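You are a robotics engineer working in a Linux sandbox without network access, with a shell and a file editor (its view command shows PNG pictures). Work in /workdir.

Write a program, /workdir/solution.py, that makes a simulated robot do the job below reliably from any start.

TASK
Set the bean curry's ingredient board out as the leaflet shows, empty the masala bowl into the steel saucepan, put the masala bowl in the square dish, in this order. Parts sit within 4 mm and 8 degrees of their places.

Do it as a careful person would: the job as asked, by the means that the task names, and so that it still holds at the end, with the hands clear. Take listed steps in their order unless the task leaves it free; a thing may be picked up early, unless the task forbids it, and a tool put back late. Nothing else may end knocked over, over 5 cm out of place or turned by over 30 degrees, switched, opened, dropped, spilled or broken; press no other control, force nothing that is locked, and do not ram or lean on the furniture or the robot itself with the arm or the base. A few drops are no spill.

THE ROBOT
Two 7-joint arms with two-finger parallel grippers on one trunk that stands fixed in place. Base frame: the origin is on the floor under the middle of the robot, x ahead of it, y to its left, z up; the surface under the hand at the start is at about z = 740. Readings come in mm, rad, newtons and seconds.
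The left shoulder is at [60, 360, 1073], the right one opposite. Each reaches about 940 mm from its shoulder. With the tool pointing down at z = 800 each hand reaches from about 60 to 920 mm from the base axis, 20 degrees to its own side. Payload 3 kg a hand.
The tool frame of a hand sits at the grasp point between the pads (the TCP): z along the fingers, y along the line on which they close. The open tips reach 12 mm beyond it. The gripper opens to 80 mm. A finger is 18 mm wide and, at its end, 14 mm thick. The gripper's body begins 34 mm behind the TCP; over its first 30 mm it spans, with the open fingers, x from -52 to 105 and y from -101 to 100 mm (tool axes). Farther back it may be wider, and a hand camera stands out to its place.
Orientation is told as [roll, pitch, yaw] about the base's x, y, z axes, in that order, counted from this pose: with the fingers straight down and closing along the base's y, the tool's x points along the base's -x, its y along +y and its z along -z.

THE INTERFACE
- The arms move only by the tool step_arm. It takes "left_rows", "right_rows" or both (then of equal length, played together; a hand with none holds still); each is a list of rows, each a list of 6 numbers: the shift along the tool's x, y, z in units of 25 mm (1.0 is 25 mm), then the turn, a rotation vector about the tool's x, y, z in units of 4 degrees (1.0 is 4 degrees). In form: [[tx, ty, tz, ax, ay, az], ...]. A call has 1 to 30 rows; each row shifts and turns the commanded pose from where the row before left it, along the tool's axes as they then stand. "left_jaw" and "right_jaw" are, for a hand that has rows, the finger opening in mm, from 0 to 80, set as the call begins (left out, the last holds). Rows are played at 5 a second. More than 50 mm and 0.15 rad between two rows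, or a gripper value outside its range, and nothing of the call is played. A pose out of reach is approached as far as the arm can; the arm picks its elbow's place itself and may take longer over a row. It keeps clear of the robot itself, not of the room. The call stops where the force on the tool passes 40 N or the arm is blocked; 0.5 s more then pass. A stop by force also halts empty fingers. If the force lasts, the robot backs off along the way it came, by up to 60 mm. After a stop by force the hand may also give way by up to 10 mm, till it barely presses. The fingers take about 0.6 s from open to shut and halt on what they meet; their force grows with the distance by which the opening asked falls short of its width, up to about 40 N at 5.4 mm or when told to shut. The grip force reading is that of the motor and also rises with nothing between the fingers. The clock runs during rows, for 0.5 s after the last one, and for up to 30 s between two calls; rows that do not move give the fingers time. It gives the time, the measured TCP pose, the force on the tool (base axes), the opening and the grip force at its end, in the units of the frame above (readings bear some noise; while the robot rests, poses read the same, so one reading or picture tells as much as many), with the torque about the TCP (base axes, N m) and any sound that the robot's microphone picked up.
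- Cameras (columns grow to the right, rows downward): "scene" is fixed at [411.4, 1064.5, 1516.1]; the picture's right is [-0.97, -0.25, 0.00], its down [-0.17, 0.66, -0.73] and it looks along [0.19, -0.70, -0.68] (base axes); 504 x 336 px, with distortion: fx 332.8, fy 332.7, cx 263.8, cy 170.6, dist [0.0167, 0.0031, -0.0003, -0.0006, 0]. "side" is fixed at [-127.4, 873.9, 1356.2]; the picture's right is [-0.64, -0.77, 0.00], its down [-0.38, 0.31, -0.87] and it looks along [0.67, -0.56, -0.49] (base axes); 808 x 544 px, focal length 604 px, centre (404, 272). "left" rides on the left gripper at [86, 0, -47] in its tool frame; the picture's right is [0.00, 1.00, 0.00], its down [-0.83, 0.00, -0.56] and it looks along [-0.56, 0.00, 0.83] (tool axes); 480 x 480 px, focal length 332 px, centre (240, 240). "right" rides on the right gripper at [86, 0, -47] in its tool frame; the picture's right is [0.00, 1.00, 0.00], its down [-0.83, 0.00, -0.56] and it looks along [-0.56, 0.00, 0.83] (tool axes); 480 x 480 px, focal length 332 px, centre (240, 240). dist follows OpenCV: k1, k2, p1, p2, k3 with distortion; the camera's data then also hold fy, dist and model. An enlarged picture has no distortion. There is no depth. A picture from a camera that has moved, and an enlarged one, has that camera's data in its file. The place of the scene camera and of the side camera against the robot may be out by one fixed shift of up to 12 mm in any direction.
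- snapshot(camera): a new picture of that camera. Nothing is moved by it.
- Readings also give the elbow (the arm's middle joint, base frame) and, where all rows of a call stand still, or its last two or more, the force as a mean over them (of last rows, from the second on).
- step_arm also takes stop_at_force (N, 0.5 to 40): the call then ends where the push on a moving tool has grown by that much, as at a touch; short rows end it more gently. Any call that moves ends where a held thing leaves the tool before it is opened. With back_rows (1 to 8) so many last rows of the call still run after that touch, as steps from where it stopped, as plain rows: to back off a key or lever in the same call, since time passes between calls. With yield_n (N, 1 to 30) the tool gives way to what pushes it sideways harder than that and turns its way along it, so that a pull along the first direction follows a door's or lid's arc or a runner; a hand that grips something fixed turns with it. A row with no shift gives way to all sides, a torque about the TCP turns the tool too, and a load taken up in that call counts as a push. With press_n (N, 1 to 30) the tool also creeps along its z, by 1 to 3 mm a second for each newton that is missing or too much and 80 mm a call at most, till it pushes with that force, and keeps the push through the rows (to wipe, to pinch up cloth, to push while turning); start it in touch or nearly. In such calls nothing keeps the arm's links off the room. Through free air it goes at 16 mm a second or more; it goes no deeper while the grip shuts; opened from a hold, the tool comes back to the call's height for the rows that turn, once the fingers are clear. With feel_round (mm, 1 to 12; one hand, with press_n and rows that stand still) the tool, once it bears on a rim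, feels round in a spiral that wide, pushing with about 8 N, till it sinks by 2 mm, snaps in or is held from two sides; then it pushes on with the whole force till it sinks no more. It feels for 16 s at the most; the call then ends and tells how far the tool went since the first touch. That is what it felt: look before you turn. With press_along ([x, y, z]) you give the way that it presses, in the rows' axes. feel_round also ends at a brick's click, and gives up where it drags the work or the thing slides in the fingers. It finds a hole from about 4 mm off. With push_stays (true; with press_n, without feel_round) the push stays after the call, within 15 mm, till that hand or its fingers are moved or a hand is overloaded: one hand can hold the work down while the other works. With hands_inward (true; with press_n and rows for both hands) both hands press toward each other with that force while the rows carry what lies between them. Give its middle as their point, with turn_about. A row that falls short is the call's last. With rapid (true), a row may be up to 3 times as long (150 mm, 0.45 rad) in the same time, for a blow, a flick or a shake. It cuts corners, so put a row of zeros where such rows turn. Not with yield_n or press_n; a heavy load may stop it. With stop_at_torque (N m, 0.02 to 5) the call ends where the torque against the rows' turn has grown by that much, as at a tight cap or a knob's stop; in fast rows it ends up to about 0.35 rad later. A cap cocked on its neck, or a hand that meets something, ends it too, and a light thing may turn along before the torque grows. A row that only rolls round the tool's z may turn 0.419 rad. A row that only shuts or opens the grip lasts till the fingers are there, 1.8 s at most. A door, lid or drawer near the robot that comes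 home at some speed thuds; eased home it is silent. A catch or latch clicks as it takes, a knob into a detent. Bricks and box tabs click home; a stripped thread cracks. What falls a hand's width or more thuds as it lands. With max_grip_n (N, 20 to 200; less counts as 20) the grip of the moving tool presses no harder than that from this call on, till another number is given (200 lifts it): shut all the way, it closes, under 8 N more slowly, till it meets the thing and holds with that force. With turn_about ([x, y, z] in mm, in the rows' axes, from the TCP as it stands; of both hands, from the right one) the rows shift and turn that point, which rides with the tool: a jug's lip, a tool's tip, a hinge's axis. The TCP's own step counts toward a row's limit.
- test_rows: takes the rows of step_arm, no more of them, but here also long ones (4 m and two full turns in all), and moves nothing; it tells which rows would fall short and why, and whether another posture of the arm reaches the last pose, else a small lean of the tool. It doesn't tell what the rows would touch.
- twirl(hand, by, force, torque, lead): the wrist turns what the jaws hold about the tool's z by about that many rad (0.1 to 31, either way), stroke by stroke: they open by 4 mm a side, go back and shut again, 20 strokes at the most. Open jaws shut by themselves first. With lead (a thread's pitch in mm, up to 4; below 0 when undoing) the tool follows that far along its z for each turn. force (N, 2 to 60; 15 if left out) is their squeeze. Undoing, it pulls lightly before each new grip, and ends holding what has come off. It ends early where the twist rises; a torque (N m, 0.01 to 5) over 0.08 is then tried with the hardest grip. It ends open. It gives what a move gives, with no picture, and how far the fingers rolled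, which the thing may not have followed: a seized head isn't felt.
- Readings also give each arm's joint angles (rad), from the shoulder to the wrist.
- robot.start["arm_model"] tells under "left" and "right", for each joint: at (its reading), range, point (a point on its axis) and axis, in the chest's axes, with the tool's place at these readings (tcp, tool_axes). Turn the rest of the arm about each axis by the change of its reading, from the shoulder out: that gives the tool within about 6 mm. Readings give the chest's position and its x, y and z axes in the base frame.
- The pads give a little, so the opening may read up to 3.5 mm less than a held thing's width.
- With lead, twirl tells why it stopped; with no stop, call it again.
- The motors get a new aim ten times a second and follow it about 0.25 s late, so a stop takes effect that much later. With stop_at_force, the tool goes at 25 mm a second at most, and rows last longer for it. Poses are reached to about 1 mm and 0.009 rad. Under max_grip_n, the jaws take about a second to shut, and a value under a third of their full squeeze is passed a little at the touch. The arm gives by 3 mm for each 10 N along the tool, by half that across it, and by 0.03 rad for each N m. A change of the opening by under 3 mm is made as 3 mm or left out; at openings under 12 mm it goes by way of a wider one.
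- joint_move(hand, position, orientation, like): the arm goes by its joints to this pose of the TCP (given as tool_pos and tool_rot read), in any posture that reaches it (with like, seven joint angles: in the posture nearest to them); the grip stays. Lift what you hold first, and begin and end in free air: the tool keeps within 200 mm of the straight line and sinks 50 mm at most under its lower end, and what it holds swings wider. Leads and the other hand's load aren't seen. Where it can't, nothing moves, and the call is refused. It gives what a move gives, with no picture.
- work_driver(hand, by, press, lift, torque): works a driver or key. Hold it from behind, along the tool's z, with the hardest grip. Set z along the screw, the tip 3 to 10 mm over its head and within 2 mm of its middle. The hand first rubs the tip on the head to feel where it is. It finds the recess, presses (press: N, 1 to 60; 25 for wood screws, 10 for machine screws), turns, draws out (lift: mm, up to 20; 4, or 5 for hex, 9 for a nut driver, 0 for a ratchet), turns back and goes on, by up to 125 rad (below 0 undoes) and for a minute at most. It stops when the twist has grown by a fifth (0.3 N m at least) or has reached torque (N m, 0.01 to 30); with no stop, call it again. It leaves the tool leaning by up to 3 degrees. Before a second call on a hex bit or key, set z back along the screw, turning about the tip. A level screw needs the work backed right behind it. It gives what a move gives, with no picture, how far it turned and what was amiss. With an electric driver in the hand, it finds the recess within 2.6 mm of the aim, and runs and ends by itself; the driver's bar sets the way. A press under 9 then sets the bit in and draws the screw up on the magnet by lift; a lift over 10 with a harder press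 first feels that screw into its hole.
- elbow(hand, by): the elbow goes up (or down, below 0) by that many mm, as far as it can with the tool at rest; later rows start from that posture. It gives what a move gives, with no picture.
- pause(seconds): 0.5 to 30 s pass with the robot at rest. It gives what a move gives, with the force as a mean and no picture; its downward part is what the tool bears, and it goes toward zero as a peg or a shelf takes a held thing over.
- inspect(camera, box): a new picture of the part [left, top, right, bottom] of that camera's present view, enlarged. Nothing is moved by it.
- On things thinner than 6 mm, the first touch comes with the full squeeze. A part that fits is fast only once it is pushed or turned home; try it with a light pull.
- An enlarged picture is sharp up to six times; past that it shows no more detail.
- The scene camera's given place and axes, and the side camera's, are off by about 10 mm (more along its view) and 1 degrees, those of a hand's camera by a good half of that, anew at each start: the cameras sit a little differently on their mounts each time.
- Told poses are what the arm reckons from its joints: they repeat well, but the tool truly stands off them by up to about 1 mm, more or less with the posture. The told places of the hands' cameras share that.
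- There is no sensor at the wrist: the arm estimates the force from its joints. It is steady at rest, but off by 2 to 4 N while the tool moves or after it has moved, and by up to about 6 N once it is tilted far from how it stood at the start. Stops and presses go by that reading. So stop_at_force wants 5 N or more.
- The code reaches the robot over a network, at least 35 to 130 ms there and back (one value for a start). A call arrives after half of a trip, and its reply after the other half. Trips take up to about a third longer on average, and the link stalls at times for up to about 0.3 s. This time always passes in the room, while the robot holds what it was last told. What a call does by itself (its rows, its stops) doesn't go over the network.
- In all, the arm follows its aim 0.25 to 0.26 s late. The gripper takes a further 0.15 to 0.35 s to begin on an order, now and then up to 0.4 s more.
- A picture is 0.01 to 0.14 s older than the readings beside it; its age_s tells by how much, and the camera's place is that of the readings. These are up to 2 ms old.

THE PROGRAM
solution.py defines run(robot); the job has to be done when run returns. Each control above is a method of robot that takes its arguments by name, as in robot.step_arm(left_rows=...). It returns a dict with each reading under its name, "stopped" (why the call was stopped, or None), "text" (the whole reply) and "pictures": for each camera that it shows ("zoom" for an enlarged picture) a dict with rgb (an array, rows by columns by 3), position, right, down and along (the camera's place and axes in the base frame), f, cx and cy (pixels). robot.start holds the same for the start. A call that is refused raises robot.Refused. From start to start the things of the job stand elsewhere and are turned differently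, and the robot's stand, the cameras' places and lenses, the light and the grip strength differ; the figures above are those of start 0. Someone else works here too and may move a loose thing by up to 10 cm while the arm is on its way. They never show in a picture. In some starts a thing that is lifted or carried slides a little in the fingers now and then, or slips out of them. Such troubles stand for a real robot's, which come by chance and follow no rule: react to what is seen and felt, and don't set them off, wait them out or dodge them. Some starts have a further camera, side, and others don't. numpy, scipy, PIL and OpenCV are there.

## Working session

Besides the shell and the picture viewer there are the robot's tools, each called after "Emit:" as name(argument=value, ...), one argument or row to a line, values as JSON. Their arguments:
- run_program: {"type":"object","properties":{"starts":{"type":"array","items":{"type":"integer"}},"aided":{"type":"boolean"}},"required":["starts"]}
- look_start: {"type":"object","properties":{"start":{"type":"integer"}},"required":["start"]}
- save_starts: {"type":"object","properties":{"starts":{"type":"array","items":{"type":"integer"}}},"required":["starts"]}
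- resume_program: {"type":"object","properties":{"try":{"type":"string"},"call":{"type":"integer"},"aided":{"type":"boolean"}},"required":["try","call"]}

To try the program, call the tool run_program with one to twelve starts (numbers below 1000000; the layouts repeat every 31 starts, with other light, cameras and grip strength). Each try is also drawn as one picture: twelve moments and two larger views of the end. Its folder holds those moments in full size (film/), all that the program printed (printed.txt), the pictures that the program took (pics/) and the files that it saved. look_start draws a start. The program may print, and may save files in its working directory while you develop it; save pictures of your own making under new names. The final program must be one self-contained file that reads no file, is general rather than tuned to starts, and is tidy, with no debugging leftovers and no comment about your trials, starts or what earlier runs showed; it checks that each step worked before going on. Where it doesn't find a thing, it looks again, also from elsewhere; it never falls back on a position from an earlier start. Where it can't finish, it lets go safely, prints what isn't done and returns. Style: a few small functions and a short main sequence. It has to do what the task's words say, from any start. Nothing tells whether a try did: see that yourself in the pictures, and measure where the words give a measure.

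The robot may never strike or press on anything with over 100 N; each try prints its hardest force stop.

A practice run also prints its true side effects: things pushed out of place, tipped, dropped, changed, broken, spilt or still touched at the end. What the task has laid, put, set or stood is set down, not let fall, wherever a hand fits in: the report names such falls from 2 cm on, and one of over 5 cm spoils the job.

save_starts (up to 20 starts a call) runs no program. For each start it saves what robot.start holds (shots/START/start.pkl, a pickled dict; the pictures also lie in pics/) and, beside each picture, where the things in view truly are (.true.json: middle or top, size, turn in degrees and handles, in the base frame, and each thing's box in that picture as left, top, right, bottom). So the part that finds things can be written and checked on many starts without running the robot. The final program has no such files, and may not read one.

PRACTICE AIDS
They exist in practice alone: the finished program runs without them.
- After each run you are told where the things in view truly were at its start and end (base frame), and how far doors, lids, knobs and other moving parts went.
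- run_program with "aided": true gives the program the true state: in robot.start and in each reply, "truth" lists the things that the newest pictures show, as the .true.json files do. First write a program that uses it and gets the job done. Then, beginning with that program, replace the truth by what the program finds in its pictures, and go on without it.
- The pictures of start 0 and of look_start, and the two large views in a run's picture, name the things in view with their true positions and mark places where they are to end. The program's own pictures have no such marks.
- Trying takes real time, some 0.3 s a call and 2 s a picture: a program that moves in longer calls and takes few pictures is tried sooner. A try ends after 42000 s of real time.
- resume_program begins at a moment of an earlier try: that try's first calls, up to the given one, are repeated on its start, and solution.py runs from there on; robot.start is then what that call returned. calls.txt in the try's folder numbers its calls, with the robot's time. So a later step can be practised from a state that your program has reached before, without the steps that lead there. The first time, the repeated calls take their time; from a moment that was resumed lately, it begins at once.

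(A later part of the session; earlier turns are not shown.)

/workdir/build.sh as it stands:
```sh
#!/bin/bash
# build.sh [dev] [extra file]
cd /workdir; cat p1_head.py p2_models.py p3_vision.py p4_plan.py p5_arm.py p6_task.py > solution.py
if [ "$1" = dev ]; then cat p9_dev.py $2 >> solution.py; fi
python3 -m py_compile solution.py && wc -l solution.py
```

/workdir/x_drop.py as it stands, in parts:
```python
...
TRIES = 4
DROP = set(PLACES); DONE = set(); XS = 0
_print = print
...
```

```bash
cd /workdir && cat p1_head.py p2_models.py p5_arm.py
```

```text
"""Set out the curry's ingredient board, empty the masala into the pan, put its bowl in the dish.

Units are mm and degrees in the base frame. A pose is [x, y, z, yaw, lean]: a turn about the
vertical, then a tilt about the turned y axis. A thing's pose is that of the middle of its foot.
"""
import copy

import cv2
import numpy as np
from scipy.optimize import least_squares
from scipy.spatial import ConvexHull
from scipy.spatial.transform import Rotation

RNG = np.random.default_rng(0)
TABLE = 740.0


class Trouble(Exception):
    """A step did not work."""


class BoardMoved(Trouble):
    """The board has to be found again."""


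# ---------------------------------------------------------------- geometry

def axes(poses):
    """Rotation matrices of one or many poses."""
    return Rotation.from_euler('ZY', np.asarray(poses, float)[..., 3:5], degrees=True).as_matrix()


def placed(points, poses):
    """Points (n, 3) of a thing's own frame, in the base frame at each of the poses."""
    poses = np.asarray(poses, float)
    return np.asarray(points, float) @ np.swapaxes(axes(poses), -1, -2) + poses[..., None, :3]


def shifted(pose, x=0.0, y=0.0, z=0.0):
    """The pose, moved along its own axes."""
    return np.r_[placed([[x, y, z]], pose)[0], pose[3:]]


def raised(poses, by):
    return np.asarray(poses, float) + [0, 0, by, 0, 0]


def wrapped(angle):
    return (angle + 180) % 360 - 180


def without(world, name):
    return {other: pose for other, pose in world.items() if other != name}


def grid(*ranges):
    return np.stack(np.meshgrid(*ranges, indexing='ij'), -1).reshape(-1, len(ranges)).astype(float)


def ring(radius, z, count=8, x=0, y=0, start=0):
    a = np.radians(start) + np.linspace(0, 2 * np.pi, count, endpoint=False)
    return np.c_[x + radius * np.cos(a), y + radius * np.sin(a), np.full(count, float(z))]


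def disc(radius, z, x=0):
    return np.vstack([ring(radius, z, 7, x), ring(radius / 2, z, 3, x)])


def wall(radius, low, high):
    return np.vstack([ring(radius, low), ring(radius, high, start=22)])


def frame(a, b, z):
    return np.vstack([grid(np.linspace(-a, a, 5) * .85, [-b, b], [z]),
                      grid([-a, a], np.linspace(-b, b, 4) * .85, [z])])


def sheet(across, up):
    """Points on the face of the leaning leaflet."""
    return grid(across, up) @ [[1, 0, 0], [0, .574, .819]]


def hoop(radius, z, count=36, x=0, y=0):
    """Short strokes (n, 2, 3) round a circle."""
    return np.stack([ring(radius, z, count, x, y), ring(radius, z, count, x, y, .5)], 1)


def spoon_rim(radius):
    return hoop(radius, 11.5) * [1.37, 1, 1] + [91.2, 0, 0]


def strokes(corners, step=6):
    """Short strokes (n, 2, 3) along a chain of lines."""
    out = []
    for a, b in zip(np.array(corners[:-1], float), np.array(corners[1:], float)):
        length = np.linalg.norm(b - a)
        middles = np.linspace(a, b, 2 * max(1, int(length / step)) + 1)[1::2]
        out += [(p, p + .2 * (b - a) / length) for p in middles]
    return np.array(out)


def oblong(a, b, corner, z, step):
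    """Strokes along the straight sides of a rectangle with round corners, clockwise."""
    u, v = a - corner, b - corner
    sides = [(-u, b, u, b), (a, v, a, -v), (u, -b, -u, -b), (-a, -v, -a, v)]
    return np.vstack([strokes([(x0, y0, z), (x1, y1, z)], step) for x0, y0, x1, y1 in sides])


# ---------------------------------------------------------------- the things

# The leaflet's order, and each place on the board.
PLACES = {'pepper': (-47, 84), 'oil': (-129, 84), 'jug': (119, 84), 'salt': (31, 84),
          'butter beans': (-43, -4), 'chickpeas': (-129, -4), 'chilli': (129, -4),
          'baked beans': (43, -4), 'spoon': (.5, -86)}
POTS = ('butter beans', 'chickpeas', 'baked beans')
POINTING = ('jug', 'spoon')                         # their turn on the board matters
BOARD_TOP, POCKET_FLOOR, DISH_FLOOR = 18, 11, 4
POCKET_RADIUS = {'pepper': 21.5, 'oil': 21, 'jug': 26, 'salt': 20.5, 'chilli': 25.4,
                 **dict.fromkeys(POTS, 26.4)}

# Height of the grasp over the foot, and the width there.
GRIP = {'pepper': (86, 39), 'oil': (100, 21), 'jug': (58, 54), 'salt': (47, 37), 'chilli': (24, 55),
        'bowl': (27, 57), 'spoon': (14.5, 13), **dict.fromkeys(POTS, (37, 56))}

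# Room that a thing takes up, as upright cylinders (x, radius, height).
SOLID = {'pepper': [(0, 20.5, 103), (0, 6, 111)], 'oil': [(0, 20, 76), (0, 15, 86), (0, 11, 114)],
         'jug': [(0, 28, 75), (34, 6, 68), (42, 6, 68), (-27, 6, 75)], 'salt': [(0, 19.5, 72)],
         'chilli': [(0, 28, 30)], 'bowl': [(0, 29, 35)], 'dish': [(0, 60, 12)],
         'spoon': [(x, 7, 14) for x in range(-113, 70, 14)] + [(85, 21, 14), (99, 21, 14)],
         'pan': [(0, 84, 112)] + [(x, 15, 125) for x in range(90, 215, 20)],
         **dict.fromkeys(POTS, [(0, 29, 50)])}

# Outlines of round things, as cones (radius and height below, radius and height above, rim shows).
CONES = {'pepper': [(19.8, 0, 19.5, 26, 0), (16, 46, 19, 70, 0), (19, 82, 18.7, 94, 1), (4, 105, 3.5, 110, 1)],
         'oil': [(20, 2, 19.8, 30, 0), (18, 34, 18, 62, 1), (10, 99.5, 9.9, 113.5, 1)],
         'jug': [(25, 1.5, 27.7, 74, 1), (21.8, 4, 24, 57, 1)],
         'salt': [(19.5, 2, 19.2, 36, 0), (15.3, 43, 15.5, 44, 0), (15.8, 50.5, 14, 69, 1)],
         'chilli': [(23.8, 1, 27.5, 29.5, 1), (24.6, 29, 24.6, 29, 1)],
         'bowl': [(23, 1, 29, 35, 1), (21, 7, 21, 7, 1)],
         'pan': [(77, 90, 77, 90, 1)],
         **dict.fromkeys(POTS, [(24.7, 1, 28.9, 49, 1), (25.8, 49, 25.8, 49, 1)])}
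SLOT = [(-122.5, -94.2), (57, -94.2), (57, -109), (122.5, -109), (122.5, -63), (57, -63), (57, -77.8),
        (-122.5, -77.8), (-122.5, -94.2)]
EDGES = {'board': np.vstack([hoop(r, BOARD_TOP, 36, *PLACES[n]) for n, r in POCKET_RADIUS.items()]
                            + [strokes([(*p, BOARD_TOP) for p in SLOT]), oblong(180, 122, 15, BOARD_TOP, 9)]),
         'spoon': np.vstack([strokes([(63, 5.6, 7), (-40, 6.8, 7), (-120.7, 6.8, 7), (-120.7, -6.8, 7),
                                      (-40, -6.8, 7), (63, -5.6, 7)], 8), spoon_rim(21)]),
         'dish': np.vstack([oblong(49.5, 49.5, 22, 11, 5), oblong(46, 46, 22, 11.5, 5)])}
JUG_HANDLE = strokes([(29, 3.4, 66), (45, 3.4, 64), (46.5, 0, 62), (45, -3.4, 64), (29, -3.4, 66)], 1.5)

# Colours are log(red / green), log(blue / green) and log(brightness), less those of the table.
# A patch is seen from above ('top'), from the side that it faces ('wall'), or lacks the colour ('not').
GREEN, WOOD, WHITE, STEEL = (0, 0, -.1), (.41, -.24, .15), (.18, .1, .2), (.17, .12, -.6)


def pot_patches(outside, beans):
    return [(wall(27, 15, 40), outside, 'wall'), (disc(16, 42), beans, 'top'), (ring(40, 50), beans, 'not')]


PATCHES = {
    'pepper': [(wall(19, 12, 55), (.25, -.06, -1.06), 'wall'), (ring(14, 97), (.33, .02, -.85), 'top'),
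               (ring(34, 90), (.25, -.02, -1), 'not')],
    'oil': [(wall(18, 15, 42), (.25, -.47, -.34), 'wall'), (disc(13, 62), (.32, -.65, -.05), 'top'),
            (disc(6, 114), (.41, -.16, .06), 'top'), (ring(30, 62), (.35, -.6, -.15), 'not')],
    'jug': [(wall(22, 15, 45), (.42, -.02, -.46), 'wall'), (disc(18, 58), (.78, -.12, -.25), 'top'),
            (ring(38, 58), (.6, -.1, -.3), 'not')],
    'salt': [(wall(18, 12, 36), (.18, .06, -.09), 'wall'), (disc(10, 70), (.19, .17, .3), 'top'),
             (ring(32, 60), WHITE, 'not')],
    'butter beans': pot_patches((-.08, .27, -.58), (.34, -.19, .14)),
    'chickpeas': pot_patches((.27, -.42, -.37), (.46, -.69, -.09)),
    'baked beans': pot_patches((.12, .07, -.09), (.57, -.23, -.09)),
    'chilli': [(wall(26, 8, 22), (-.04, -.04, -.45), 'wall'), (disc(15, 22), (.62, -.12, -.75), 'top'),
               (ring(25.5, 30, 12), (.14, .08, -.05), 'top'), (ring(40, 30), (.5, -.1, -.6), 'not')],
    'spoon': [(disc(14, 8, 92), WOOD, 'top'), (grid(range(-110, 60, 20), [0], [10]), WOOD, 'top'),
              (np.vstack([grid(range(-110, 60, 40), [-16, 16], [7]), grid([-130, 130], [0], [7]),
                          grid([92], [-29, 29], [7])]), WOOD, 'not')],
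    'bowl': [(disc(15, 10), (.63, -.32, -.73), 'top'), (ring(30, 10, 12), (.03, .02, -.12), 'top')],
    'dish': [(disc(34, 4), (.19, .16, .43), 'top'), (ring(70, 0, 12), GREEN, 'top')],
    'pan': [(disc(35, 16), (.22, -.14, .3), 'top'), (ring(72, 90, 12), STEEL, 'top'),
            (ring(100, 100, 12), STEEL, 'not'), (grid(range(120, 200, 12), [0], [100]), (.15, .12, -1.1), 'top')],
    'board': [(frame(170, 114, 18), WOOD, 'top'), (frame(192, 134, 18), WOOD, 'not')],
    'leaflet': [(sheet(np.linspace(-200, 200, 11), [5, 22]), WHITE, 'top'),
                (sheet([-203, 203], range(20, 200, 30)), WHITE, 'top'),
                (grid(np.linspace(-200, 200, 11), [-12], [0]), GREEN, 'top'),
                (sheet([-225, 225], [5, 30, 60]), GREEN, 'top')],
}

# Where the search for a large thing begins.
ANYWHERE = {'board': grid(range(400, 850, 22), range(-300, 450, 22), [TABLE], range(-180, 0, 15), [0]),
            'leaflet': grid(range(650, 1150, 14), range(-300, 600, 25), [TABLE], range(-114, -60, 8), [0])}

# For long things: the patches of a round part that is sought first, and its place along the thing.
MARKS = {'spoon': ([(disc(14, 8), WOOD, 'top'), (ring(32, 7), WOOD, 'not')], 92), 'pan': (PATCHES['pan'][:3], 0)}

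# For things that look like the board's wood: two edges that tell them from it.
TWIN_EDGES = {'spoon': [strokes([(-88, y, 7), (88, y, 7)], 12) for y in (-6.5, 6.5)],
              **dict.fromkeys(POTS, [hoop(28.9, 49), hoop(25.8, 49)])}
SEARCH_ORDER = ('dish', 'pan', 'spoon', 'oil', 'jug', 'bowl', 'chickpeas', 'baked beans', 'butter beans',
                'chilli', 'salt', 'pepper')          # those that are hardest to mistake come first
CONTENT = {'dish': 'bowl'}                           # what may share a thing's place
LEEWAY = {'spoon': (10, 3), 'dish': (14, 45), 'pan': (22, 0)}      # shift and turn that colours leave open
COLOURED_LENGTH = {'pepper': 100, 'oil': 61, 'jug': 57, 'salt': 48, 'chilli': 30, 'bowl': 30,
                   **dict.fromkeys(POTS, 50)}
ROUND = tuple(COLOURED_LENGTH)                       # these can be stood up again if they fall over
SIDE_COLOUR = {'pepper': (.41, 0, -.8), 'bowl': (.26, .09, -.2), 'chilli': (-.17, -.17, -.22)}
LEAST_SHARPNESS = {'bowl': .4, 'jug': .55, 'pan': .5, 'spoon': 1.05}

# For a fallen thing: how much blunter its outline may be, and how much the outline counts against its colours.
FALLEN_FIT = {**dict.fromkeys(ROUND, (.15, 1)), 'pepper': (.15, 3), 'bowl': (.15, 8), 'oil': (.3, 1)}


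def side_patches(name):
    """The patches of a thing that lies on its side, where more light falls on its wall."""
    radius, length = SOLID[name][0][1], COLOURED_LENGTH[name]
    colour = SIDE_COLOUR.get(name, np.multiply(PATCHES[name][0][1], [1.2, 1.2, 1]) + [.02, .04, .38])
    along, across = np.linspace(8, length - 6, 5), np.array([-.5, 0, .5]) * radius
    back = grid([-.75 * radius], across, along)
    around = np.vstack([grid([0], [-radius - 8, radius + 8], along), grid([-.5 * radius], across, [-14, length + 14])])
    return [(back, colour, 'top'), (around, colour, 'not'), (back, GREEN, 'not')]


def place_of(name, board):
    return shifted(board, *PLACES[name], POCKET_FLOOR)


def body(name, margin=0):
    """Points on a thing's hull in its own frame, sixteen for each of its convex parts."""
    if name == 'leaflet':
        face = sheet([-215 - margin, 215 + margin], np.linspace(-margin, 330, 4))
        return np.vstack([face, face * [1, 1, 0]])
    return np.vstack([ring(r + margin, z, x=x) for x, r, top in SOLID[name] for z in (0, top)])


def over_board(poses, board):
    return (abs((poses[..., :3] - board[:3]) @ axes(board))[..., :2] < [180, 122]).all(-1)


def touches_board(name, pose, board):
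    return over_board(placed(body(name), pose), board).any()


def resting(name, poses, world):
    """The poses at the height of what lies under them; a fallen thing lies on its wall."""
    poses = np.array(poses, float)
    spine = placed(grid([0], [0], np.linspace(0, SOLID[name][0][2], 4)), poses)
    floor = BOARD_TOP * over_board(spine, world['board']).mean(-1)
    if name in PLACES:
        off = np.linalg.norm((poses - place_of(name, world['board']))[..., :2], axis=-1)
        floor = np.where(off < 8, POCKET_FLOOR, floor)
    if name == 'bowl' and 'dish' in world:
        floor = np.where(np.linalg.norm((poses - world['dish'])[..., :2], axis=-1) < 25, DISH_FLOOR, floor)
    poses[..., 2] = TABLE + floor
    if poses[..., 4].any():
        r0, z0, r1, z1, _ = CONES[name][0]
        poses[..., 2], poses[..., 4] = TABLE + floor + r0, np.degrees(np.arctan2(z1 - z0, r1 - r0))
    return poses


# ---------------------------------------------------------------- moving

PARK = {'left': np.array([400.0, 500, 1150, 0, 0]), 'right': np.array([400.0, -480, 1150, 0, 0])}
PLAIN_POSTURE = [0, -.6, 0, 2.4, 0, 1.4, 0]
TOOL = np.array([-1, 1, -1])                         # the tool's axes against those of the hand's pose


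class Arm:
    """One arm, moved by poses, with its camera."""

    def __init__(self, robot, hand):
        self.robot, self.hand, self.reply = robot, hand, robot.start
        self.flaws, self.green, self.yaw, self.stuck = FLAWLESS, None, None, False

    def read(self, key):
        return self.reply[f'{self.hand}_{key}']

    def joints(self):
        """A point on each joint's axis and the axes' directions, as an array (2, 7, 3)."""
        model = self.robot.start['arm_model'][self.hand]
        places, ways = np.add(model['point'], self.robot.start['chest position']), np.array(model['axis'], float)
        for i, angle in enumerate(np.subtract(self.read('joint angles'), model['at'])):
            turn = Rotation.from_rotvec(angle * ways[i])
            places[i:], ways[i:] = places[i] + turn.apply(places[i:] - places[i]), turn.apply(ways[i:])
        return np.array([places, ways])

    def tool(self):
        """The hand's true place and axes."""
        shift, twist = deflection(self.joints(), self.flaws, self.read('tool_pos'))
        return self.read('tool_pos') + shift, (twist * Rotation.from_euler('xyz', self.read('tool_rot'))).as_matrix()

    def pose(self):
        place, turn = self.tool()
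        yaw = np.degrees(np.arctan2(-turn[0, 1], turn[1, 1]))
        pose = unwound(self.hand, [*place, yaw, np.degrees(np.arctan2(-turn[2, 0], turn[2, 2]))])
        if self.yaw is not None:
            pose[3] = self.yaw + wrapped(yaw - self.yaw)
        return pose

    def play(self, rows, jaw=None, **options):
        if jaw is not None:
            options[f'{self.hand}_jaw'] = float(np.clip(jaw, 0, 80))
        self.reply = self.robot.step_arm(**{f'{self.hand}_rows': np.asarray(rows).tolist()}, **options)
        return self.reply['stopped']

    def rows(self, poses):
        place, turn = self.tool()
        places, turns = np.vstack([place, poses[:, :3]]), np.concatenate([turn[None], axes(poses)]) * TOOL
        steps = Rotation.from_matrix(np.swapaxes(turns[:-1], 1, 2) @ turns[1:]).as_rotvec(degrees=True)
        return np.c_[np.einsum('nij,ni->nj', turns[:-1], np.diff(places, axis=0)) / 25, steps / 4]

    def reaches(self, poses):
        rows = self.rows(poses[np.unique(np.linspace(0, len(poses) - 1, 30).round().astype(int))])
        return 'every row is in reach' in self.robot.test_rows(**{f'{self.hand}_rows': rows.tolist()})['text']

    def follow(self, poses, jaw=None, **options):
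        """Go through the poses; gives the reason if that was stopped."""
        rows = self.rows(poses)
        for i in range(0, len(rows), 30):
            stopped = self.play(rows[i:i + 30], jaw, **options)
            left = np.linalg.norm((poses - self.pose())[i:i + 30, :3], axis=1)
            self.yaw = poses[i + left.argmin() if stopped else i + len(left) - 1, 3]
            if stopped or left[-1] > 8:
                self.stuck |= not stopped
                return stopped or 'out of reach'

    def move(self, poses, jaw=None, **options):
        stopped = self.follow(poses, jaw, **options)
        if stopped:
            raise Trouble(f'the {self.hand} arm did not get there ({stopped})')

    def rise(self, by):
        pose = self.pose()
        self.follow(line(pose, raised(pose, by), 18))

    def wound_up(self):
        """Whether the arm has got stuck, or the joints that swing its upper part have turned far."""
        return self.stuck or abs(np.array(self.read('joint angles'))[[0, 2]]).max() > 1.6

    def unwind(self):
        self.stuck, self.yaw = False, None
        self.reply = self.robot.joint_move(hand=self.hand, position=PARK[self.hand][:3].tolist(),
                                           orientation=[0, 0, 0], like=PLAIN_POSTURE)

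    def set_jaw(self, opening):
        if self.play(np.zeros((4, 6)), opening):
            self.play(np.zeros((4, 6)), opening)

    def bearing(self):
        """The options of a move that keeps a light downward push."""
        return dict(press_n=6, press_along=(-self.tool()[1][2] * TOOL).tolist())

    def press_down(self, **options):
        self.play(np.zeros((8, 6)), **self.bearing(), **options)

    def rest(self, seconds=.5):
        self.reply = self.robot.pause(seconds=seconds)

    def look(self):
        self.rest()
        picture = self.robot.snapshot(camera=self.hand)['pictures'][self.hand]
        view = View(picture, self.read('opening'), self.joints(), self.flaws, self.green)
        self.green = view.green
        return view

    def zoom(self, view, point, radius):
        """An enlarged picture of what lies round this point of the present view."""
        middle, half = view.project(point), view.focal * radius / np.linalg.norm(point - view.position)
        box = np.clip(np.r_[middle - half, middle + half], 0, len(view.free))
        picture = self.robot.inspect(camera=self.hand, box=box.tolist())['pictures']['zoom']
        return View(picture, self.read('opening'), self.joints(), self.flaws, self.green)
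```

```bash
cd /workdir && cat p3_vision.py; cat p9_dev.py
```

```text
# ---------------------------------------------------------------- seeing

CAMERA = np.array([-86.0, 0, 47])                                        # in the frame of the hand's pose
CAMERA_AXES = np.array([[0, .827, .563], [1, 0, 0], [0, .563, -.827]])   # right, down, along as columns
WINDOWS = (7, 4, 2.5, 2)                                                 # how far an edge is sought, in pixels
WIDE_WINDOWS = (20, 12) + WINDOWS

# An arm's flaws: its camera's shift and turn on the mount, and how far its five inner joints stand off their readings.
FLAWLESS = np.zeros(11)

# What a fit of the board may change: the board's shifts and turn, then the flaws.
SIDEWAYS, FLAT, WITH_MOUNT, WITH_JOINTS = [1, 2], [0, 1, 2], [*range(9)], [*range(14)]


def sample(image, pixels):
    flat = pixels.reshape(-1, 2).astype(np.float32)
    padded = np.resize(flat, (len(flat) // 1024 + 1, 1024, 2))
    out = cv2.remap(image, padded, None, cv2.INTER_LINEAR, borderValue=0)
    return out.reshape(-1, image.shape[2])[:len(flat)].reshape(*pixels.shape[:-1], -1)


def deflection(joints, flaws, point):
    """How far a point of the hand truly stands off, and how the hand is turned; joints are (places, axes)."""
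    places, ways = joints[:, 1:6]
    angles = np.radians(flaws[6:])
    return angles @ np.cross(ways, point - places), Rotation.from_rotvec(angles @ ways)


class View:
    """A hand camera's picture: its colours against the table's, its slopes and its place."""

    def __init__(self, picture, opening, joints, flaws, green=None):
        self.focal, self.centre = picture['f'], np.array([picture['cx'], picture['cy']]) - .5
        self.told = np.array(picture['position'], float), Rotation.from_matrix(
            np.c_[picture['right'], picture['down'], picture['along']])
        self.joints = joints
        self.correct(flaws)
        log = np.log(cv2.GaussianBlur(picture['rgb'].astype(np.float32), (0, 0), 1.0) + 12)
        self.slopes = [cv2.Sobel(log, -1, *way) / 8 for way in ((1, 0), (0, 1))]
        tint = log @ np.float32([[1, 0, 1 / 3], [-1, -1, 1 / 3], [0, 1, 1 / 3]])
        if green is None:
            green = np.median(tint[tint[..., 0] < np.percentile(tint[..., 0], 30)], 0)
        table = tint[(abs(tint - green) < [.06, .08, 1]).all(-1)]
        self.green = np.median(table, 0) if len(table) > 5000 else green
        self.free = np.ones((*log.shape[:2], 1), np.float32)
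        self.tint = tint - self.green
        for side in (-1, 1):
            finger = [(x, side * (opening / 2 + y), z) for x in (-11, 11)
                      for y, z in ((-1, -13), (15, -13), (-1, 8), (28, 24), (5, 34))]
            self.hide([(finger - CAMERA) @ CAMERA_AXES @ self.axes.T + self.position])

    def correct(self, flaws):
        """Correct the camera's told place for the arm's flaws."""
        position, turn = self.told
        shift, twist = deflection(self.joints, flaws, position)
        self.position = position + shift + turn.apply(flaws[:3])
        self.axes = (twist * turn * Rotation.from_rotvec(flaws[3:6], degrees=True)).as_matrix()
        return self

    def project(self, points):
        rays = (points - self.position) @ self.axes
        return rays[..., :2] / np.maximum(rays[..., 2:], 1) * self.focal + self.centre

    def trace(self, edges, poses):
        """Pixels of the strokes at these poses, and their normals in the picture."""
        ends = self.project(placed(edges.reshape(-1, 3), poses))
        along = ends[..., 1::2, :] - ends[..., ::2, :]
        along /= np.linalg.norm(along, axis=-1, keepdims=True) + 1e-9
        return ends[..., ::2, :], along[..., ::-1] * [-1, 1]

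    def hide(self, parts):
        """Leave out what these convex hulls (parts, points, 3) cover."""
        for points in parts:
            if ((points - self.position) @ self.axes[:, 2]).min() > 10:
                cv2.fillConvexPoly(self.free, cv2.convexHull(np.int32(self.project(points))), 0)

    def without(self, things, margin=3):
        """This view less what these things cover; the board stays."""
        view = copy.copy(self)
        view.free = self.free.copy()
        for name in things.keys() - {'board'}:
            view.hide(placed(body(name, 12 if name == 'leaflet' else margin), things[name]).reshape(-1, 16, 3))
        return view

    def shows(self, pixels):
        return sample(self.free, pixels)[..., 0] > .99


def likeness(patches, views, poses):
    """How well the colours agree with a thing at each pose, from 0 to about 1."""
    shares, stray = [], 0
    for points, colour, kind in patches:
        spots, hits, count = placed(points, poses), 0, 0
        for view in views:
            pixels = view.project(spots)
            seen = view.shows(pixels)
            if kind == 'wall':
                ray, out = view.position - spots, spots - placed(points * [0, 0, 1], poses)
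                seen &= (ray * out).sum(-1) > .3 * np.linalg.norm(ray, axis=-1) * np.linalg.norm(out, axis=-1)
            miss = (((sample(view.tint, pixels) - np.float32(colour)) / np.float32([.13, .18, .42])) ** 2).sum(-1)
            hits, count = hits + (seen / (1 + miss ** 2)).sum(1), count + seen.sum(1)
        share = (hits + .5 * (kind == 'wall')) / (count + 1)
        if kind == 'not':
            stray = stray + share
        else:
            shares.append(share + .03)
    return np.prod(shares, 0) ** (1 / len(shares)) * (1 - stray)


def outline(name, pose, view):
    """The strokes of a thing that this view can see, in the thing's frame."""
    eye = (view.position - pose[:3]) @ axes(pose)
    away, parts = np.hypot(*eye[:2]) + 1e-6, [EDGES[name]] if name in EDGES else []
    for r0, z0, r1, z1, rim in CONES.get(name, []):
        if rim and eye[2] > z1:
            parts.append(hoop(r1, z1))
        if z1 > z0:
            graze = (r0 + (r1 - r0) / (z1 - z0) * (eye[2] - z0)) / away
            for end, r in [(hoop(r0, z0), r0)] + [(hoop(r1, z1), r1)] * bool(rim and eye[2] <= z1):
                parts.append(end[(end[:, 0, :2] @ eye[:2] > graze * r * away) | (eye[2] < end[0, 0, 2] < 5)])
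            for side in (-1, 1) if abs(graze) < .95 else ():
                a = np.arctan2(eye[1], eye[0]) + side * np.arccos(graze)
                parts.append(strokes([(r * np.cos(a), r * np.sin(a), z) for r, z in ((r0, z0), (r1, z1))], 4))
    edges = np.vstack(parts)
    shown = view.shows(view.trace(edges, pose)[0])
    return edges[shown & (shown.mean() > .3)]


def sharpness(edges, view, poses):
    """How clearly the picture has edges along these strokes, at each pose."""
    if not len(edges):
        return np.zeros(len(poses))
    pixels, normal = view.trace(edges, poses)
    gx, gy = (sample(slope, pixels) for slope in view.slopes)
    nx, ny = normal[..., :1], normal[..., 1:]
    across, along = (np.linalg.norm(g, axis=-1) for g in (gx * nx + gy * ny, gx * ny - gy * nx))
    return np.log1p(np.maximum(across - 1.5 * along, 0) / .04).mean(1)


def search(score, poses, spread, keep=40, rounds=6):
    """The best pose and its score, by breeding the best of the given ones."""
    for i in range(rounds):
        best = poses[np.argsort(-score(poses))[:max(4, keep >> i)]]
        young = np.repeat(best, 30, 0)
        poses = np.vstack([best, young + RNG.normal(size=young.shape) * spread * .6 ** i])
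    scores = score(poses)
    return poses[scores.argmax()], scores.max()


def glassiness(view, poses):
    """How well a bluish patch with masala before it fits the bowl on its side, whose edges hardly show."""
    back = np.vstack([ring(20 + z / 6, z, 12)[3:10] for z in (3, 10, 18, 26, 33)])
    around = np.vstack([grid([0], [-32, 32], range(0, 34, 11)), grid([-10, 10], [-20, -7, 7, 20], [-9])])
    parts = ((back, 0, 12), (around, 0, -12), (grid([27], [-10, 0, 10], [36, 42]), -.2, -.8))
    return sum(weight * np.clip(sample(view.tint, view.project(placed(points, poses)))[..., 1], least, .08).mean(1)
               for points, least, weight in parts)


def refine(name, view, pose):
    """Fit the thing's outline near the pose; also gives how sharp it is."""
    def score(poses):
        return glassiness(view, poses) if name == 'bowl' and pose[4] else sharpness(edges, view, poses)

    reach, swing = (11, 16) if pose[4] else LEEWAY.get(name, (7, 0))
    edges, steps = outline(name, pose, view), np.arange(-reach, reach + .1, 1.25)
    poses = pose + grid(steps, steps, [0], np.unique(np.linspace(-swing, swing, 11)), [0])
    return search(score, poses, np.array([.8, .8, 0, swing / 9, 0]), 12, 5)


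def find_large(name, views, poses):
    """The board or the leaflet by its colours, starting from these poses."""
    return search(lambda p: likeness(PATCHES[name], views, p), poses, np.array([10, 13, 0, 6, 0]))[0]


def table_top(views):
    """The table as an area: a function that tells how far inside it each spot lies."""
    spots = grid(range(250, 1150, 15), range(-900, 1000, 15), [TABLE], [0], [0])
    sides = ConvexHull(spots[likeness([(disc(10, 0), GREEN, 'top')], views, spots) > .8, :2]).equations
    return lambda spots: -(spots[:, :2] @ sides[:, :2].T + sides[:, 2]).max(1)


def near(pose, radius):
    return lambda spots: radius - np.linalg.norm((spots - pose)[:, :2], axis=1)


def find(name, views, world, area, lying=False):
    """The pose in this area that best fits a thing's colours, and its score."""
    patches = side_patches(name) if lying else PATCHES[name]
    mark, offset = ([(disc(10, 25), patches[0][1], 'top')], 25) if lying else MARKS.get(name, (None, 0))
    poses = grid(range(280, 1020, 9), range(-700, 850, 9), [TABLE], [0], [0])
    wood_on_wood = over_board(poses, world['board']) & (name == 'spoon')
    poses = resting(name, poses[(area(poses) > -offset) & ~wood_on_wood], world)
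    if not len(poses):
        return world[name], 0.0
    if mark:
        poses = poses[np.argsort(-likeness(mark, views, poses))[:60]]
        poses = (poses[:, None] + grid([0], [0], [0], range(0, 360, 4), [0])).reshape(-1, 5)
        poses[:, :3] = placed([[-offset, 0, 0]], poses)[:, 0]
        poses = resting(name, poses + [0, 0, 0, 0, 90 * lying], world)
    return search(lambda p: likeness(patches, views, p), poses, np.array([4, 4, 0, 3 * bool(mark), 0]))


def find_all(views, world, known, missed):
    """Find the things that are not known, each clear of those before it and of where it was missed."""
    table, found = table_top(views), {name: world[name] for name in ('leaflet', *known)}
    for name in sorted(SEARCH_ORDER, key=lambda name: name == missed):
        taken = {**found, name: world[name]} if name == missed else found

        def area(spots):
            return np.minimum(table(spots), gap(spots[:, :3], without(taken, CONTENT.get(name)))) - 12

        if name not in known:
            fits = [find(name, views, world, area, lying) for lying in {False, name == missed and name in ROUND}]
            found[name] = max(fits, key=lambda fit: fit[1])[0]
    return found


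def best_fit(name, view, world, guesses, least_colour=.2):
    """The guess whose outline and colours fit best, refined, and its sharpness; (None, 0) if none fits."""
    lying = guesses[0][4] > 0
    others = {other: world[other] for other in world.keys() & SOLID.keys() - {name, CONTENT.get(name)}}
    view, patches = (view.without(without(world, name)), side_patches(name)) if lying else (view, PATCHES[name])
    slack, weight = FALLEN_FIT[name] if lying else (0, 1)
    least, fits = LEAST_SHARPNESS.get(name, .75) - slack, [(0, None, 0)]
    for guess in guesses:
        pose, sharp = refine(name, view, resting(name, guess, world))
        shown = [patch for patch in patches
                 if patch[2] != 'not' and view.shows(view.project(placed(patch[0], pose))).any()]
        colour = likeness(shown, [view], pose[None])[0] if shown else 0
        if sharp > least and colour > least_colour and gap(shifted(pose, z=10)[:3], others) > -5:
            merit = likeness(patches, [view], pose[None])[0] if lying else min(colour, .4)
            fits.append((merit * sharp ** weight, pose, sharp))
    return max(fits, key=lambda fit: fit[0])[1:]


def sight_upright(name, view, world):
    """The exact pose of a thing that stands at or near the place where it was last seen, and its sharpness."""
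    old = world[name]
    guesses = [old * [1, 1, 1, 1, 0]] + [find(name, [view], world, near(old, radius))[0] for radius in (25, 130)]
    return best_fit(name, view, world, guesses)


def sight_fallen(name, view, world, areas):
    """The same for a thing that lies on its side in one of these areas."""
    clear, middle = view.without(without(world, name)), COLOURED_LENGTH[name] / 2
    spots = [shifted(find(name, [clear], world, area, lying=True)[0], z=middle) for area in areas]
    guesses = [shifted(np.r_[spot[:3], yaw, 90], z=-middle) for spot in spots for yaw in range(0, 360, 30)]
    return best_fit(name, view, world, guesses, .3)


def sight_on_board(name, view, world):
    """The same for a thing on the board that only its edges give away; a spoon may lie at any roll."""
    bare, steps, fits = view.without(without(world, name)), np.arange(-150, 151, 2.5), []
    for pixel in view.trace(EDGES['board'], world['board'])[0]:
        cv2.circle(bare.free, np.int32(pixel), 6, 0, -1)
    bare.slopes = [slope * bare.free for slope in view.slopes]
    for yaw in range(0, 180, 2) if name == 'spoon' else [0]:
        poses = grid(steps[::8] if name == 'spoon' else steps, steps, [0], [yaw], [0])
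        poses[:, :3] = placed(poses[:, :3], [*world[name][:3], yaw, 0])
        poses = resting(name, poses, world)
        scores = np.minimum(*(sharpness(edges, bare, poses) for edges in TWIN_EDGES[name]))
        fits.append((scores.max(), poses[scores.argmax()]))
    sharp, pose = max(fits, key=lambda fit: fit[0])
    if sharp < .5:
        return None, 0
    if name != 'spoon':
        return best_fit(name, view, world, [pose])
    poses = np.array([shifted(pose + [0, 0, 0, flip, 0], x) for flip in (0, 180) for x in range(-30, 90, 2)])
    pose, sharp = refine(name, view, resting(name, poses[sharpness(EDGES[name], bare, poses).argmax()], world))
    wooden = likeness(PATCHES[name][1:2], [view], pose[None])[0] > .3
    return (pose, sharp) if wooden and touches_board(name, pose, world['board']) else (None, 0)


def sight(name, view, world):
    """The thing's exact pose, upright or fallen; or None."""
    pose, sharp = sight_upright(name, view, world)
    if pose is None and name in TWIN_EDGES:
        pose, sharp = sight_on_board(name, view, world)
    if name not in ROUND or sharp > 1.2:
        return pose
    areas = [near(world[name], 70), near(world[name], 160)] if pose is None else [near(pose, 20)]
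    fallen, fallen_sharp = sight_fallen(name, view, world, areas)
    return fallen if fallen_sharp > 1.15 * sharp else pose


def rim_steps(view, poses, width):
    """By how much the tint changes across the bowl's rim, in twelve sectors, at each pose."""
    inner, outer = (view.project(placed(ring(28.5 + side * width, 35, 120), poses)) for side in (-1, 1))
    rise = (sample(view.tint, outer) - sample(view.tint, inner))[..., :2].sum(-1) * view.shows(outer)
    return rise.reshape(-1, 12, 10).mean(2)


def sight_glass(name, view, world):
    """The same for the emptied bowl, which shows only as a faint step of tint all round its rim."""
    steps = range(-70, 71, 2)
    poses = resting(name, world[name] + grid(steps, steps, [0], [0], [0]), world)
    poses = poses[(gap(raised(poses, 5)[:, :3], without(world, name)) > 36) | (near(world['dish'], 12)(poses) > 0)]
    low, high = np.percentile(rim_steps(view, poses, 3.5), (30, 70), axis=1) if len(poses) else (0, 0)
    step, fine = np.maximum(low, -high), np.arange(-3, 3.1, .4)
    if step.max() < .012:
        return None
    poses = poses[step.argmax()] + grid(fine, fine, [0], [0], [0])
    return poses[abs(np.clip(rim_steps(view, poses, 2), -.04, .04).mean(1)).argmax()]


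def masala_share(view, hull):
    """How much of the glass bowl with this hull looks red."""
    before = view.free[..., 0].copy()
    view.hide([hull])
    red, blue, bright = view.tint[before > view.free[..., 0]].T
    return ((red - blue > .2) & (bright < .2)).mean()


def rim_light(view, pose):
    """How clearly the spoon's bowl shows the light rim that only its hollow side has."""
    steps = np.arange(-3, 3.1, .5)
    poses = pose + grid(steps, steps, [0], [0], [0])
    rim, inside = (sample(view.tint, view.project(placed(spoon_rim(radius)[:, 0], poses))) for radius in (19.8, 18.3))
    return np.median((rim - inside) @ [.67, -.33, 1], 1).max()


def jug_turn(view, pose):
    """The jug's pose with its handle's direction, and by how much that beats any other direction."""
    poses = np.r_[pose[:3], 0, 0] + grid([0], [0], [0], np.arange(0, 360, .5), [0])
    scores = sharpness(JUG_HANDLE, view, poses) * view.shows(view.project(placed([[38, 0, 66]], poses)))[:, 0]
    best = scores.argmax()
    return poses[best], scores[best] - scores[abs(wrapped(poses[:, 3] - poses[best, 3])) > 20].max()


def fit_board(views, pose, windows, free, flaws=FLAWLESS):
    """Fit the board's edges; gives its pose, the arm's flaws and the share of the edges that are met."""
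    state = np.r_[0.0, 0, 0, flaws]

    def board():
        return shifted(pose, *state[:2]) + [0, 0, 0, state[2], 0]

    def traces():
        return [(view.correct(state[3:]) if max(free) > 2 else view).trace(EDGES['board'], board())
                for view in views]

    def misses(values):
        state[free] = values
        return np.concatenate([((now - mark) * normal).sum(1)[clear]
                               for (now, _), (mark, normal, clear) in zip(traces(), marks)])

    for window in windows:
        marks, shown, steps = [], 0, np.arange(-window, window + .1, .25)
        for view, (pixels, normal) in zip(views, traces()):
            across = pixels[:, None] + steps[:, None] * normal[:, None]
            rise = sum(sample(view.slopes[i], across)[..., 0] * normal[:, i, None] for i in (0, 1))
            peak, seen = rise.argmax(1), view.shows(across).all(1)
            clear = seen & (rise.max(1) > .015) & (peak > 0) & (peak < len(steps) - 1)
            marks.append((pixels + steps[peak, None] * normal, normal, clear))
            shown += seen.sum()
        if sum(mark[2].sum() for mark in marks) < 25:
            return pose, state[3:], 0.0
        fit = least_squares(misses, state[free], loss='cauchy', f_scale=window / 8, x_scale='jac', max_nfev=15)
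        state[free] = fit.x
    return board(), state[3:], (abs(fit.fun) < 1.2).sum() / shown



# ---- dev hooks
import pickle, sys, time, traceback
np.set_printoptions(suppress=True, precision=1, linewidth=200)
LOG = []; NOTES = open('notes.txt', 'w'); COOK = []
def note(*a): print(COOK[0].arm.reply['time'] if COOK else '', *a, file=NOTES, flush=True)
def hook(cls, name, show):
    f = getattr(cls, name) if cls else globals()[name]
    def g(*a, **k):
        try: r = f(*a, **k)
        except Trouble as t: note(name, 'TROUBLE', t); raise
        s = show(a, k, r)
        if s is not None: note(name, *s)
        return r
    setattr(cls, name, g) if cls else globals().__setitem__(name, g)
_vi = View.__init__
def vi(self, picture, opening, joints, mount, green=None):
    _vi(self, picture, opening, joints, mount, green); c = COOK[0]
    LOG.append(dict(tag=sys._getframe(2).f_code.co_name, pic={**picture, 'rgb': cv2.imencode('.jpg', picture['rgb'], [1, 97])[1]}, open=opening, fix=mount.copy(), green=green, t=c.arm.reply['time'],
                    hand=c.arm.hand, q=c.arm.read('joint angles'), pose=c.arm.pose(), world={k: v.copy() for k, v in c.world.items()}, load=c.load, hold=c.hold, seated=list(c.seated), truth=dict(TRUTH)))
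View.__init__ = vi
NAMES={'oil cruet':'oil','pepper grinder':'pepper','salt cellar':'salt','tomato jug':'jug','chickpea pot':'chickpeas','butter bean pot':'butter beans','baked bean pot':'baked beans','chilli dish':'chilli','masala bowl':'bowl','curry spoon':'spoon','steel saucepan':'pan','saucer':'dish','ingredient board':'board'}
TRUTH = {}
def take_truth(r):
    T = r.get('truth') or []
    for a in (T.get('things', []) if isinstance(T, dict) else T):
        if a['name'] in NAMES:
            n = NAMES[a['name']]; p = np.r_[a.get('centre', a.get('top')), a['yaw'], 0]
            TRUTH[n] = np.r_[shifted(p, -{'jug': 11, 'pan': 65}.get(n, 0))[:4], a.get('tilt', 0)]
    return r
def err(n, p): return () if p is None or n not in TRUTH else ('ERR', np.r_[(p - TRUTH[n])[:2], wrapped(p[3] - TRUTH[n][3]) * (n in ('board', 'jug', 'spoon'))])
hook(Cook, '__init__', lambda a, k, r: COOK.append(a[0]))
hook(None, 'sight', lambda a, k, r: (len(LOG) - 1, a[0], r, 'T', TRUTH.get(a[0]), 'd', None if r is None else (r - a[2][a[0]])[:2], *err(a[0], r)))
hook(Cook, 'confirm', lambda a, k, r: (len(LOG) - 1, a[1], *err(a[1], a[0].world[a[1]])))
hook(None, 'sight_glass', lambda a, k, r: (len(LOG) - 1, r, None if r is None else ((r - a[2]['dish'])[:2], round(refine('bowl', a[1], r)[1], 2)), *err('bowl', r)))
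hook(None, 'rim_light', lambda a, k, r: (len(LOG) - 1, round(float(r), 3), TRUTH.get('spoon')))
hook(None, 'jug_turn', lambda a, k, r: (r[0][3], round(r[1], 2)))
hook(None, 'fit_board', lambda a, k, r: (len(LOG) - 1, r[0][[0, 1, 3]], round(r[2], 2), *err('board', r[0]), *([str(r[1].round(2).tolist())] if a[3] == WITH_JOINTS else [])))
hook(Cook, 'pick', lambda a, k, r: (*a[1:], a[0].hold, a[0].arm.read('opening'), a[0].arm.read('grip_force')))
hook(Cook, 'lower', lambda a, k, r: (round(r, 1),))
hook(Arm, 'press_down', lambda a, k, r: (k, a[0].pose(), str(a[0].reply['stopped'])[30:70]))
hook(Cook, 'is_set', lambda a, k, r: (a[1], (a[0].world[a[1]] - place_of(a[1], a[0].world['board']))[:4]) if over_board(a[0].world[a[1]], a[0].world['board']) else None)
hook(None, 'masala_share', lambda a, k, r: (len(LOG) - 1, round(r, 4)))
hook(None, 'plan_detour', lambda a, k, r: (a[0], r[0]))
hook(None, 'plan_pour', lambda a, k, r: (len(r), r[0][0]))
hook(Arm, 'reaches', lambda a, k, r: None if r else (a[0].hand, a[0].pose(), a[1][-1], np.degrees(a[0].read('joint angles')).round()))
hook(Arm, 'follow', lambda a, k, r: (a[1][-1], a[0].pose(), r, [l for l in a[0].reply['text'].split('\n') if 'short' in l or 'sound' in l]) if (r and 'stop_at_force' not in k) or 'sound' in a[0].reply['text'] or 'short' in a[0].reply['text'] else None)
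hook(Arm, 'play', lambda a, k, r: ('FORCE', np.array(a[0].read('force')), k, r) if np.linalg.norm(a[0].read('force')) > 22 or (r and 'asked' not in r and 'left the tool' not in r and 'sank' not in r) else None)
hook(Arm, 'unwind', lambda a, k, r: (np.degrees(a[0].read('joint angles')),))
_run = run
def run(robot):
    class Spy:
        def __getattr__(s, k):
            f = getattr(robot, k)
            return (lambda *a, **kw: take_truth(f(*a, **kw))) if k in ('snapshot', 'step_arm', 'inspect') else f
    try: _run(Spy())
    finally: pickle.dump(LOG, open('log.pkl', 'wb'))
    if 'board' in TRUTH:
        B = TRUTH['board'] * [1, 1, 1, 1, 0]
        note('END', ' '.join(f"{n[:6]}{np.r_[((TRUTH[n] - place_of(n, B))[:3] @ axes(B))[:2], TRUTH[n][2], wrapped(TRUTH[n][3] - B[3]) * (n in POINTING), TRUTH[n][4]].round(1).tolist()}" for n in PLACES), 'bowl', (TRUTH['bowl'] - TRUTH['dish'])[:2], TRUTH['bowl'][2])
```

```bash
cd /workdir && sed -i "s/^DROP = set(PLACES); DONE/DROP = {'spoon', 'pepper', 'jug', 'butter beans'}; DONE/" x_drop.py && grep -n '^DROP' x_drop.py && ./build.sh dev x_drop.py
```

```text
4:DROP = {'spoon', 'pepper', 'jug', 'butter beans'}; DONE = set(); XS = 0
1640 solution.py
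```

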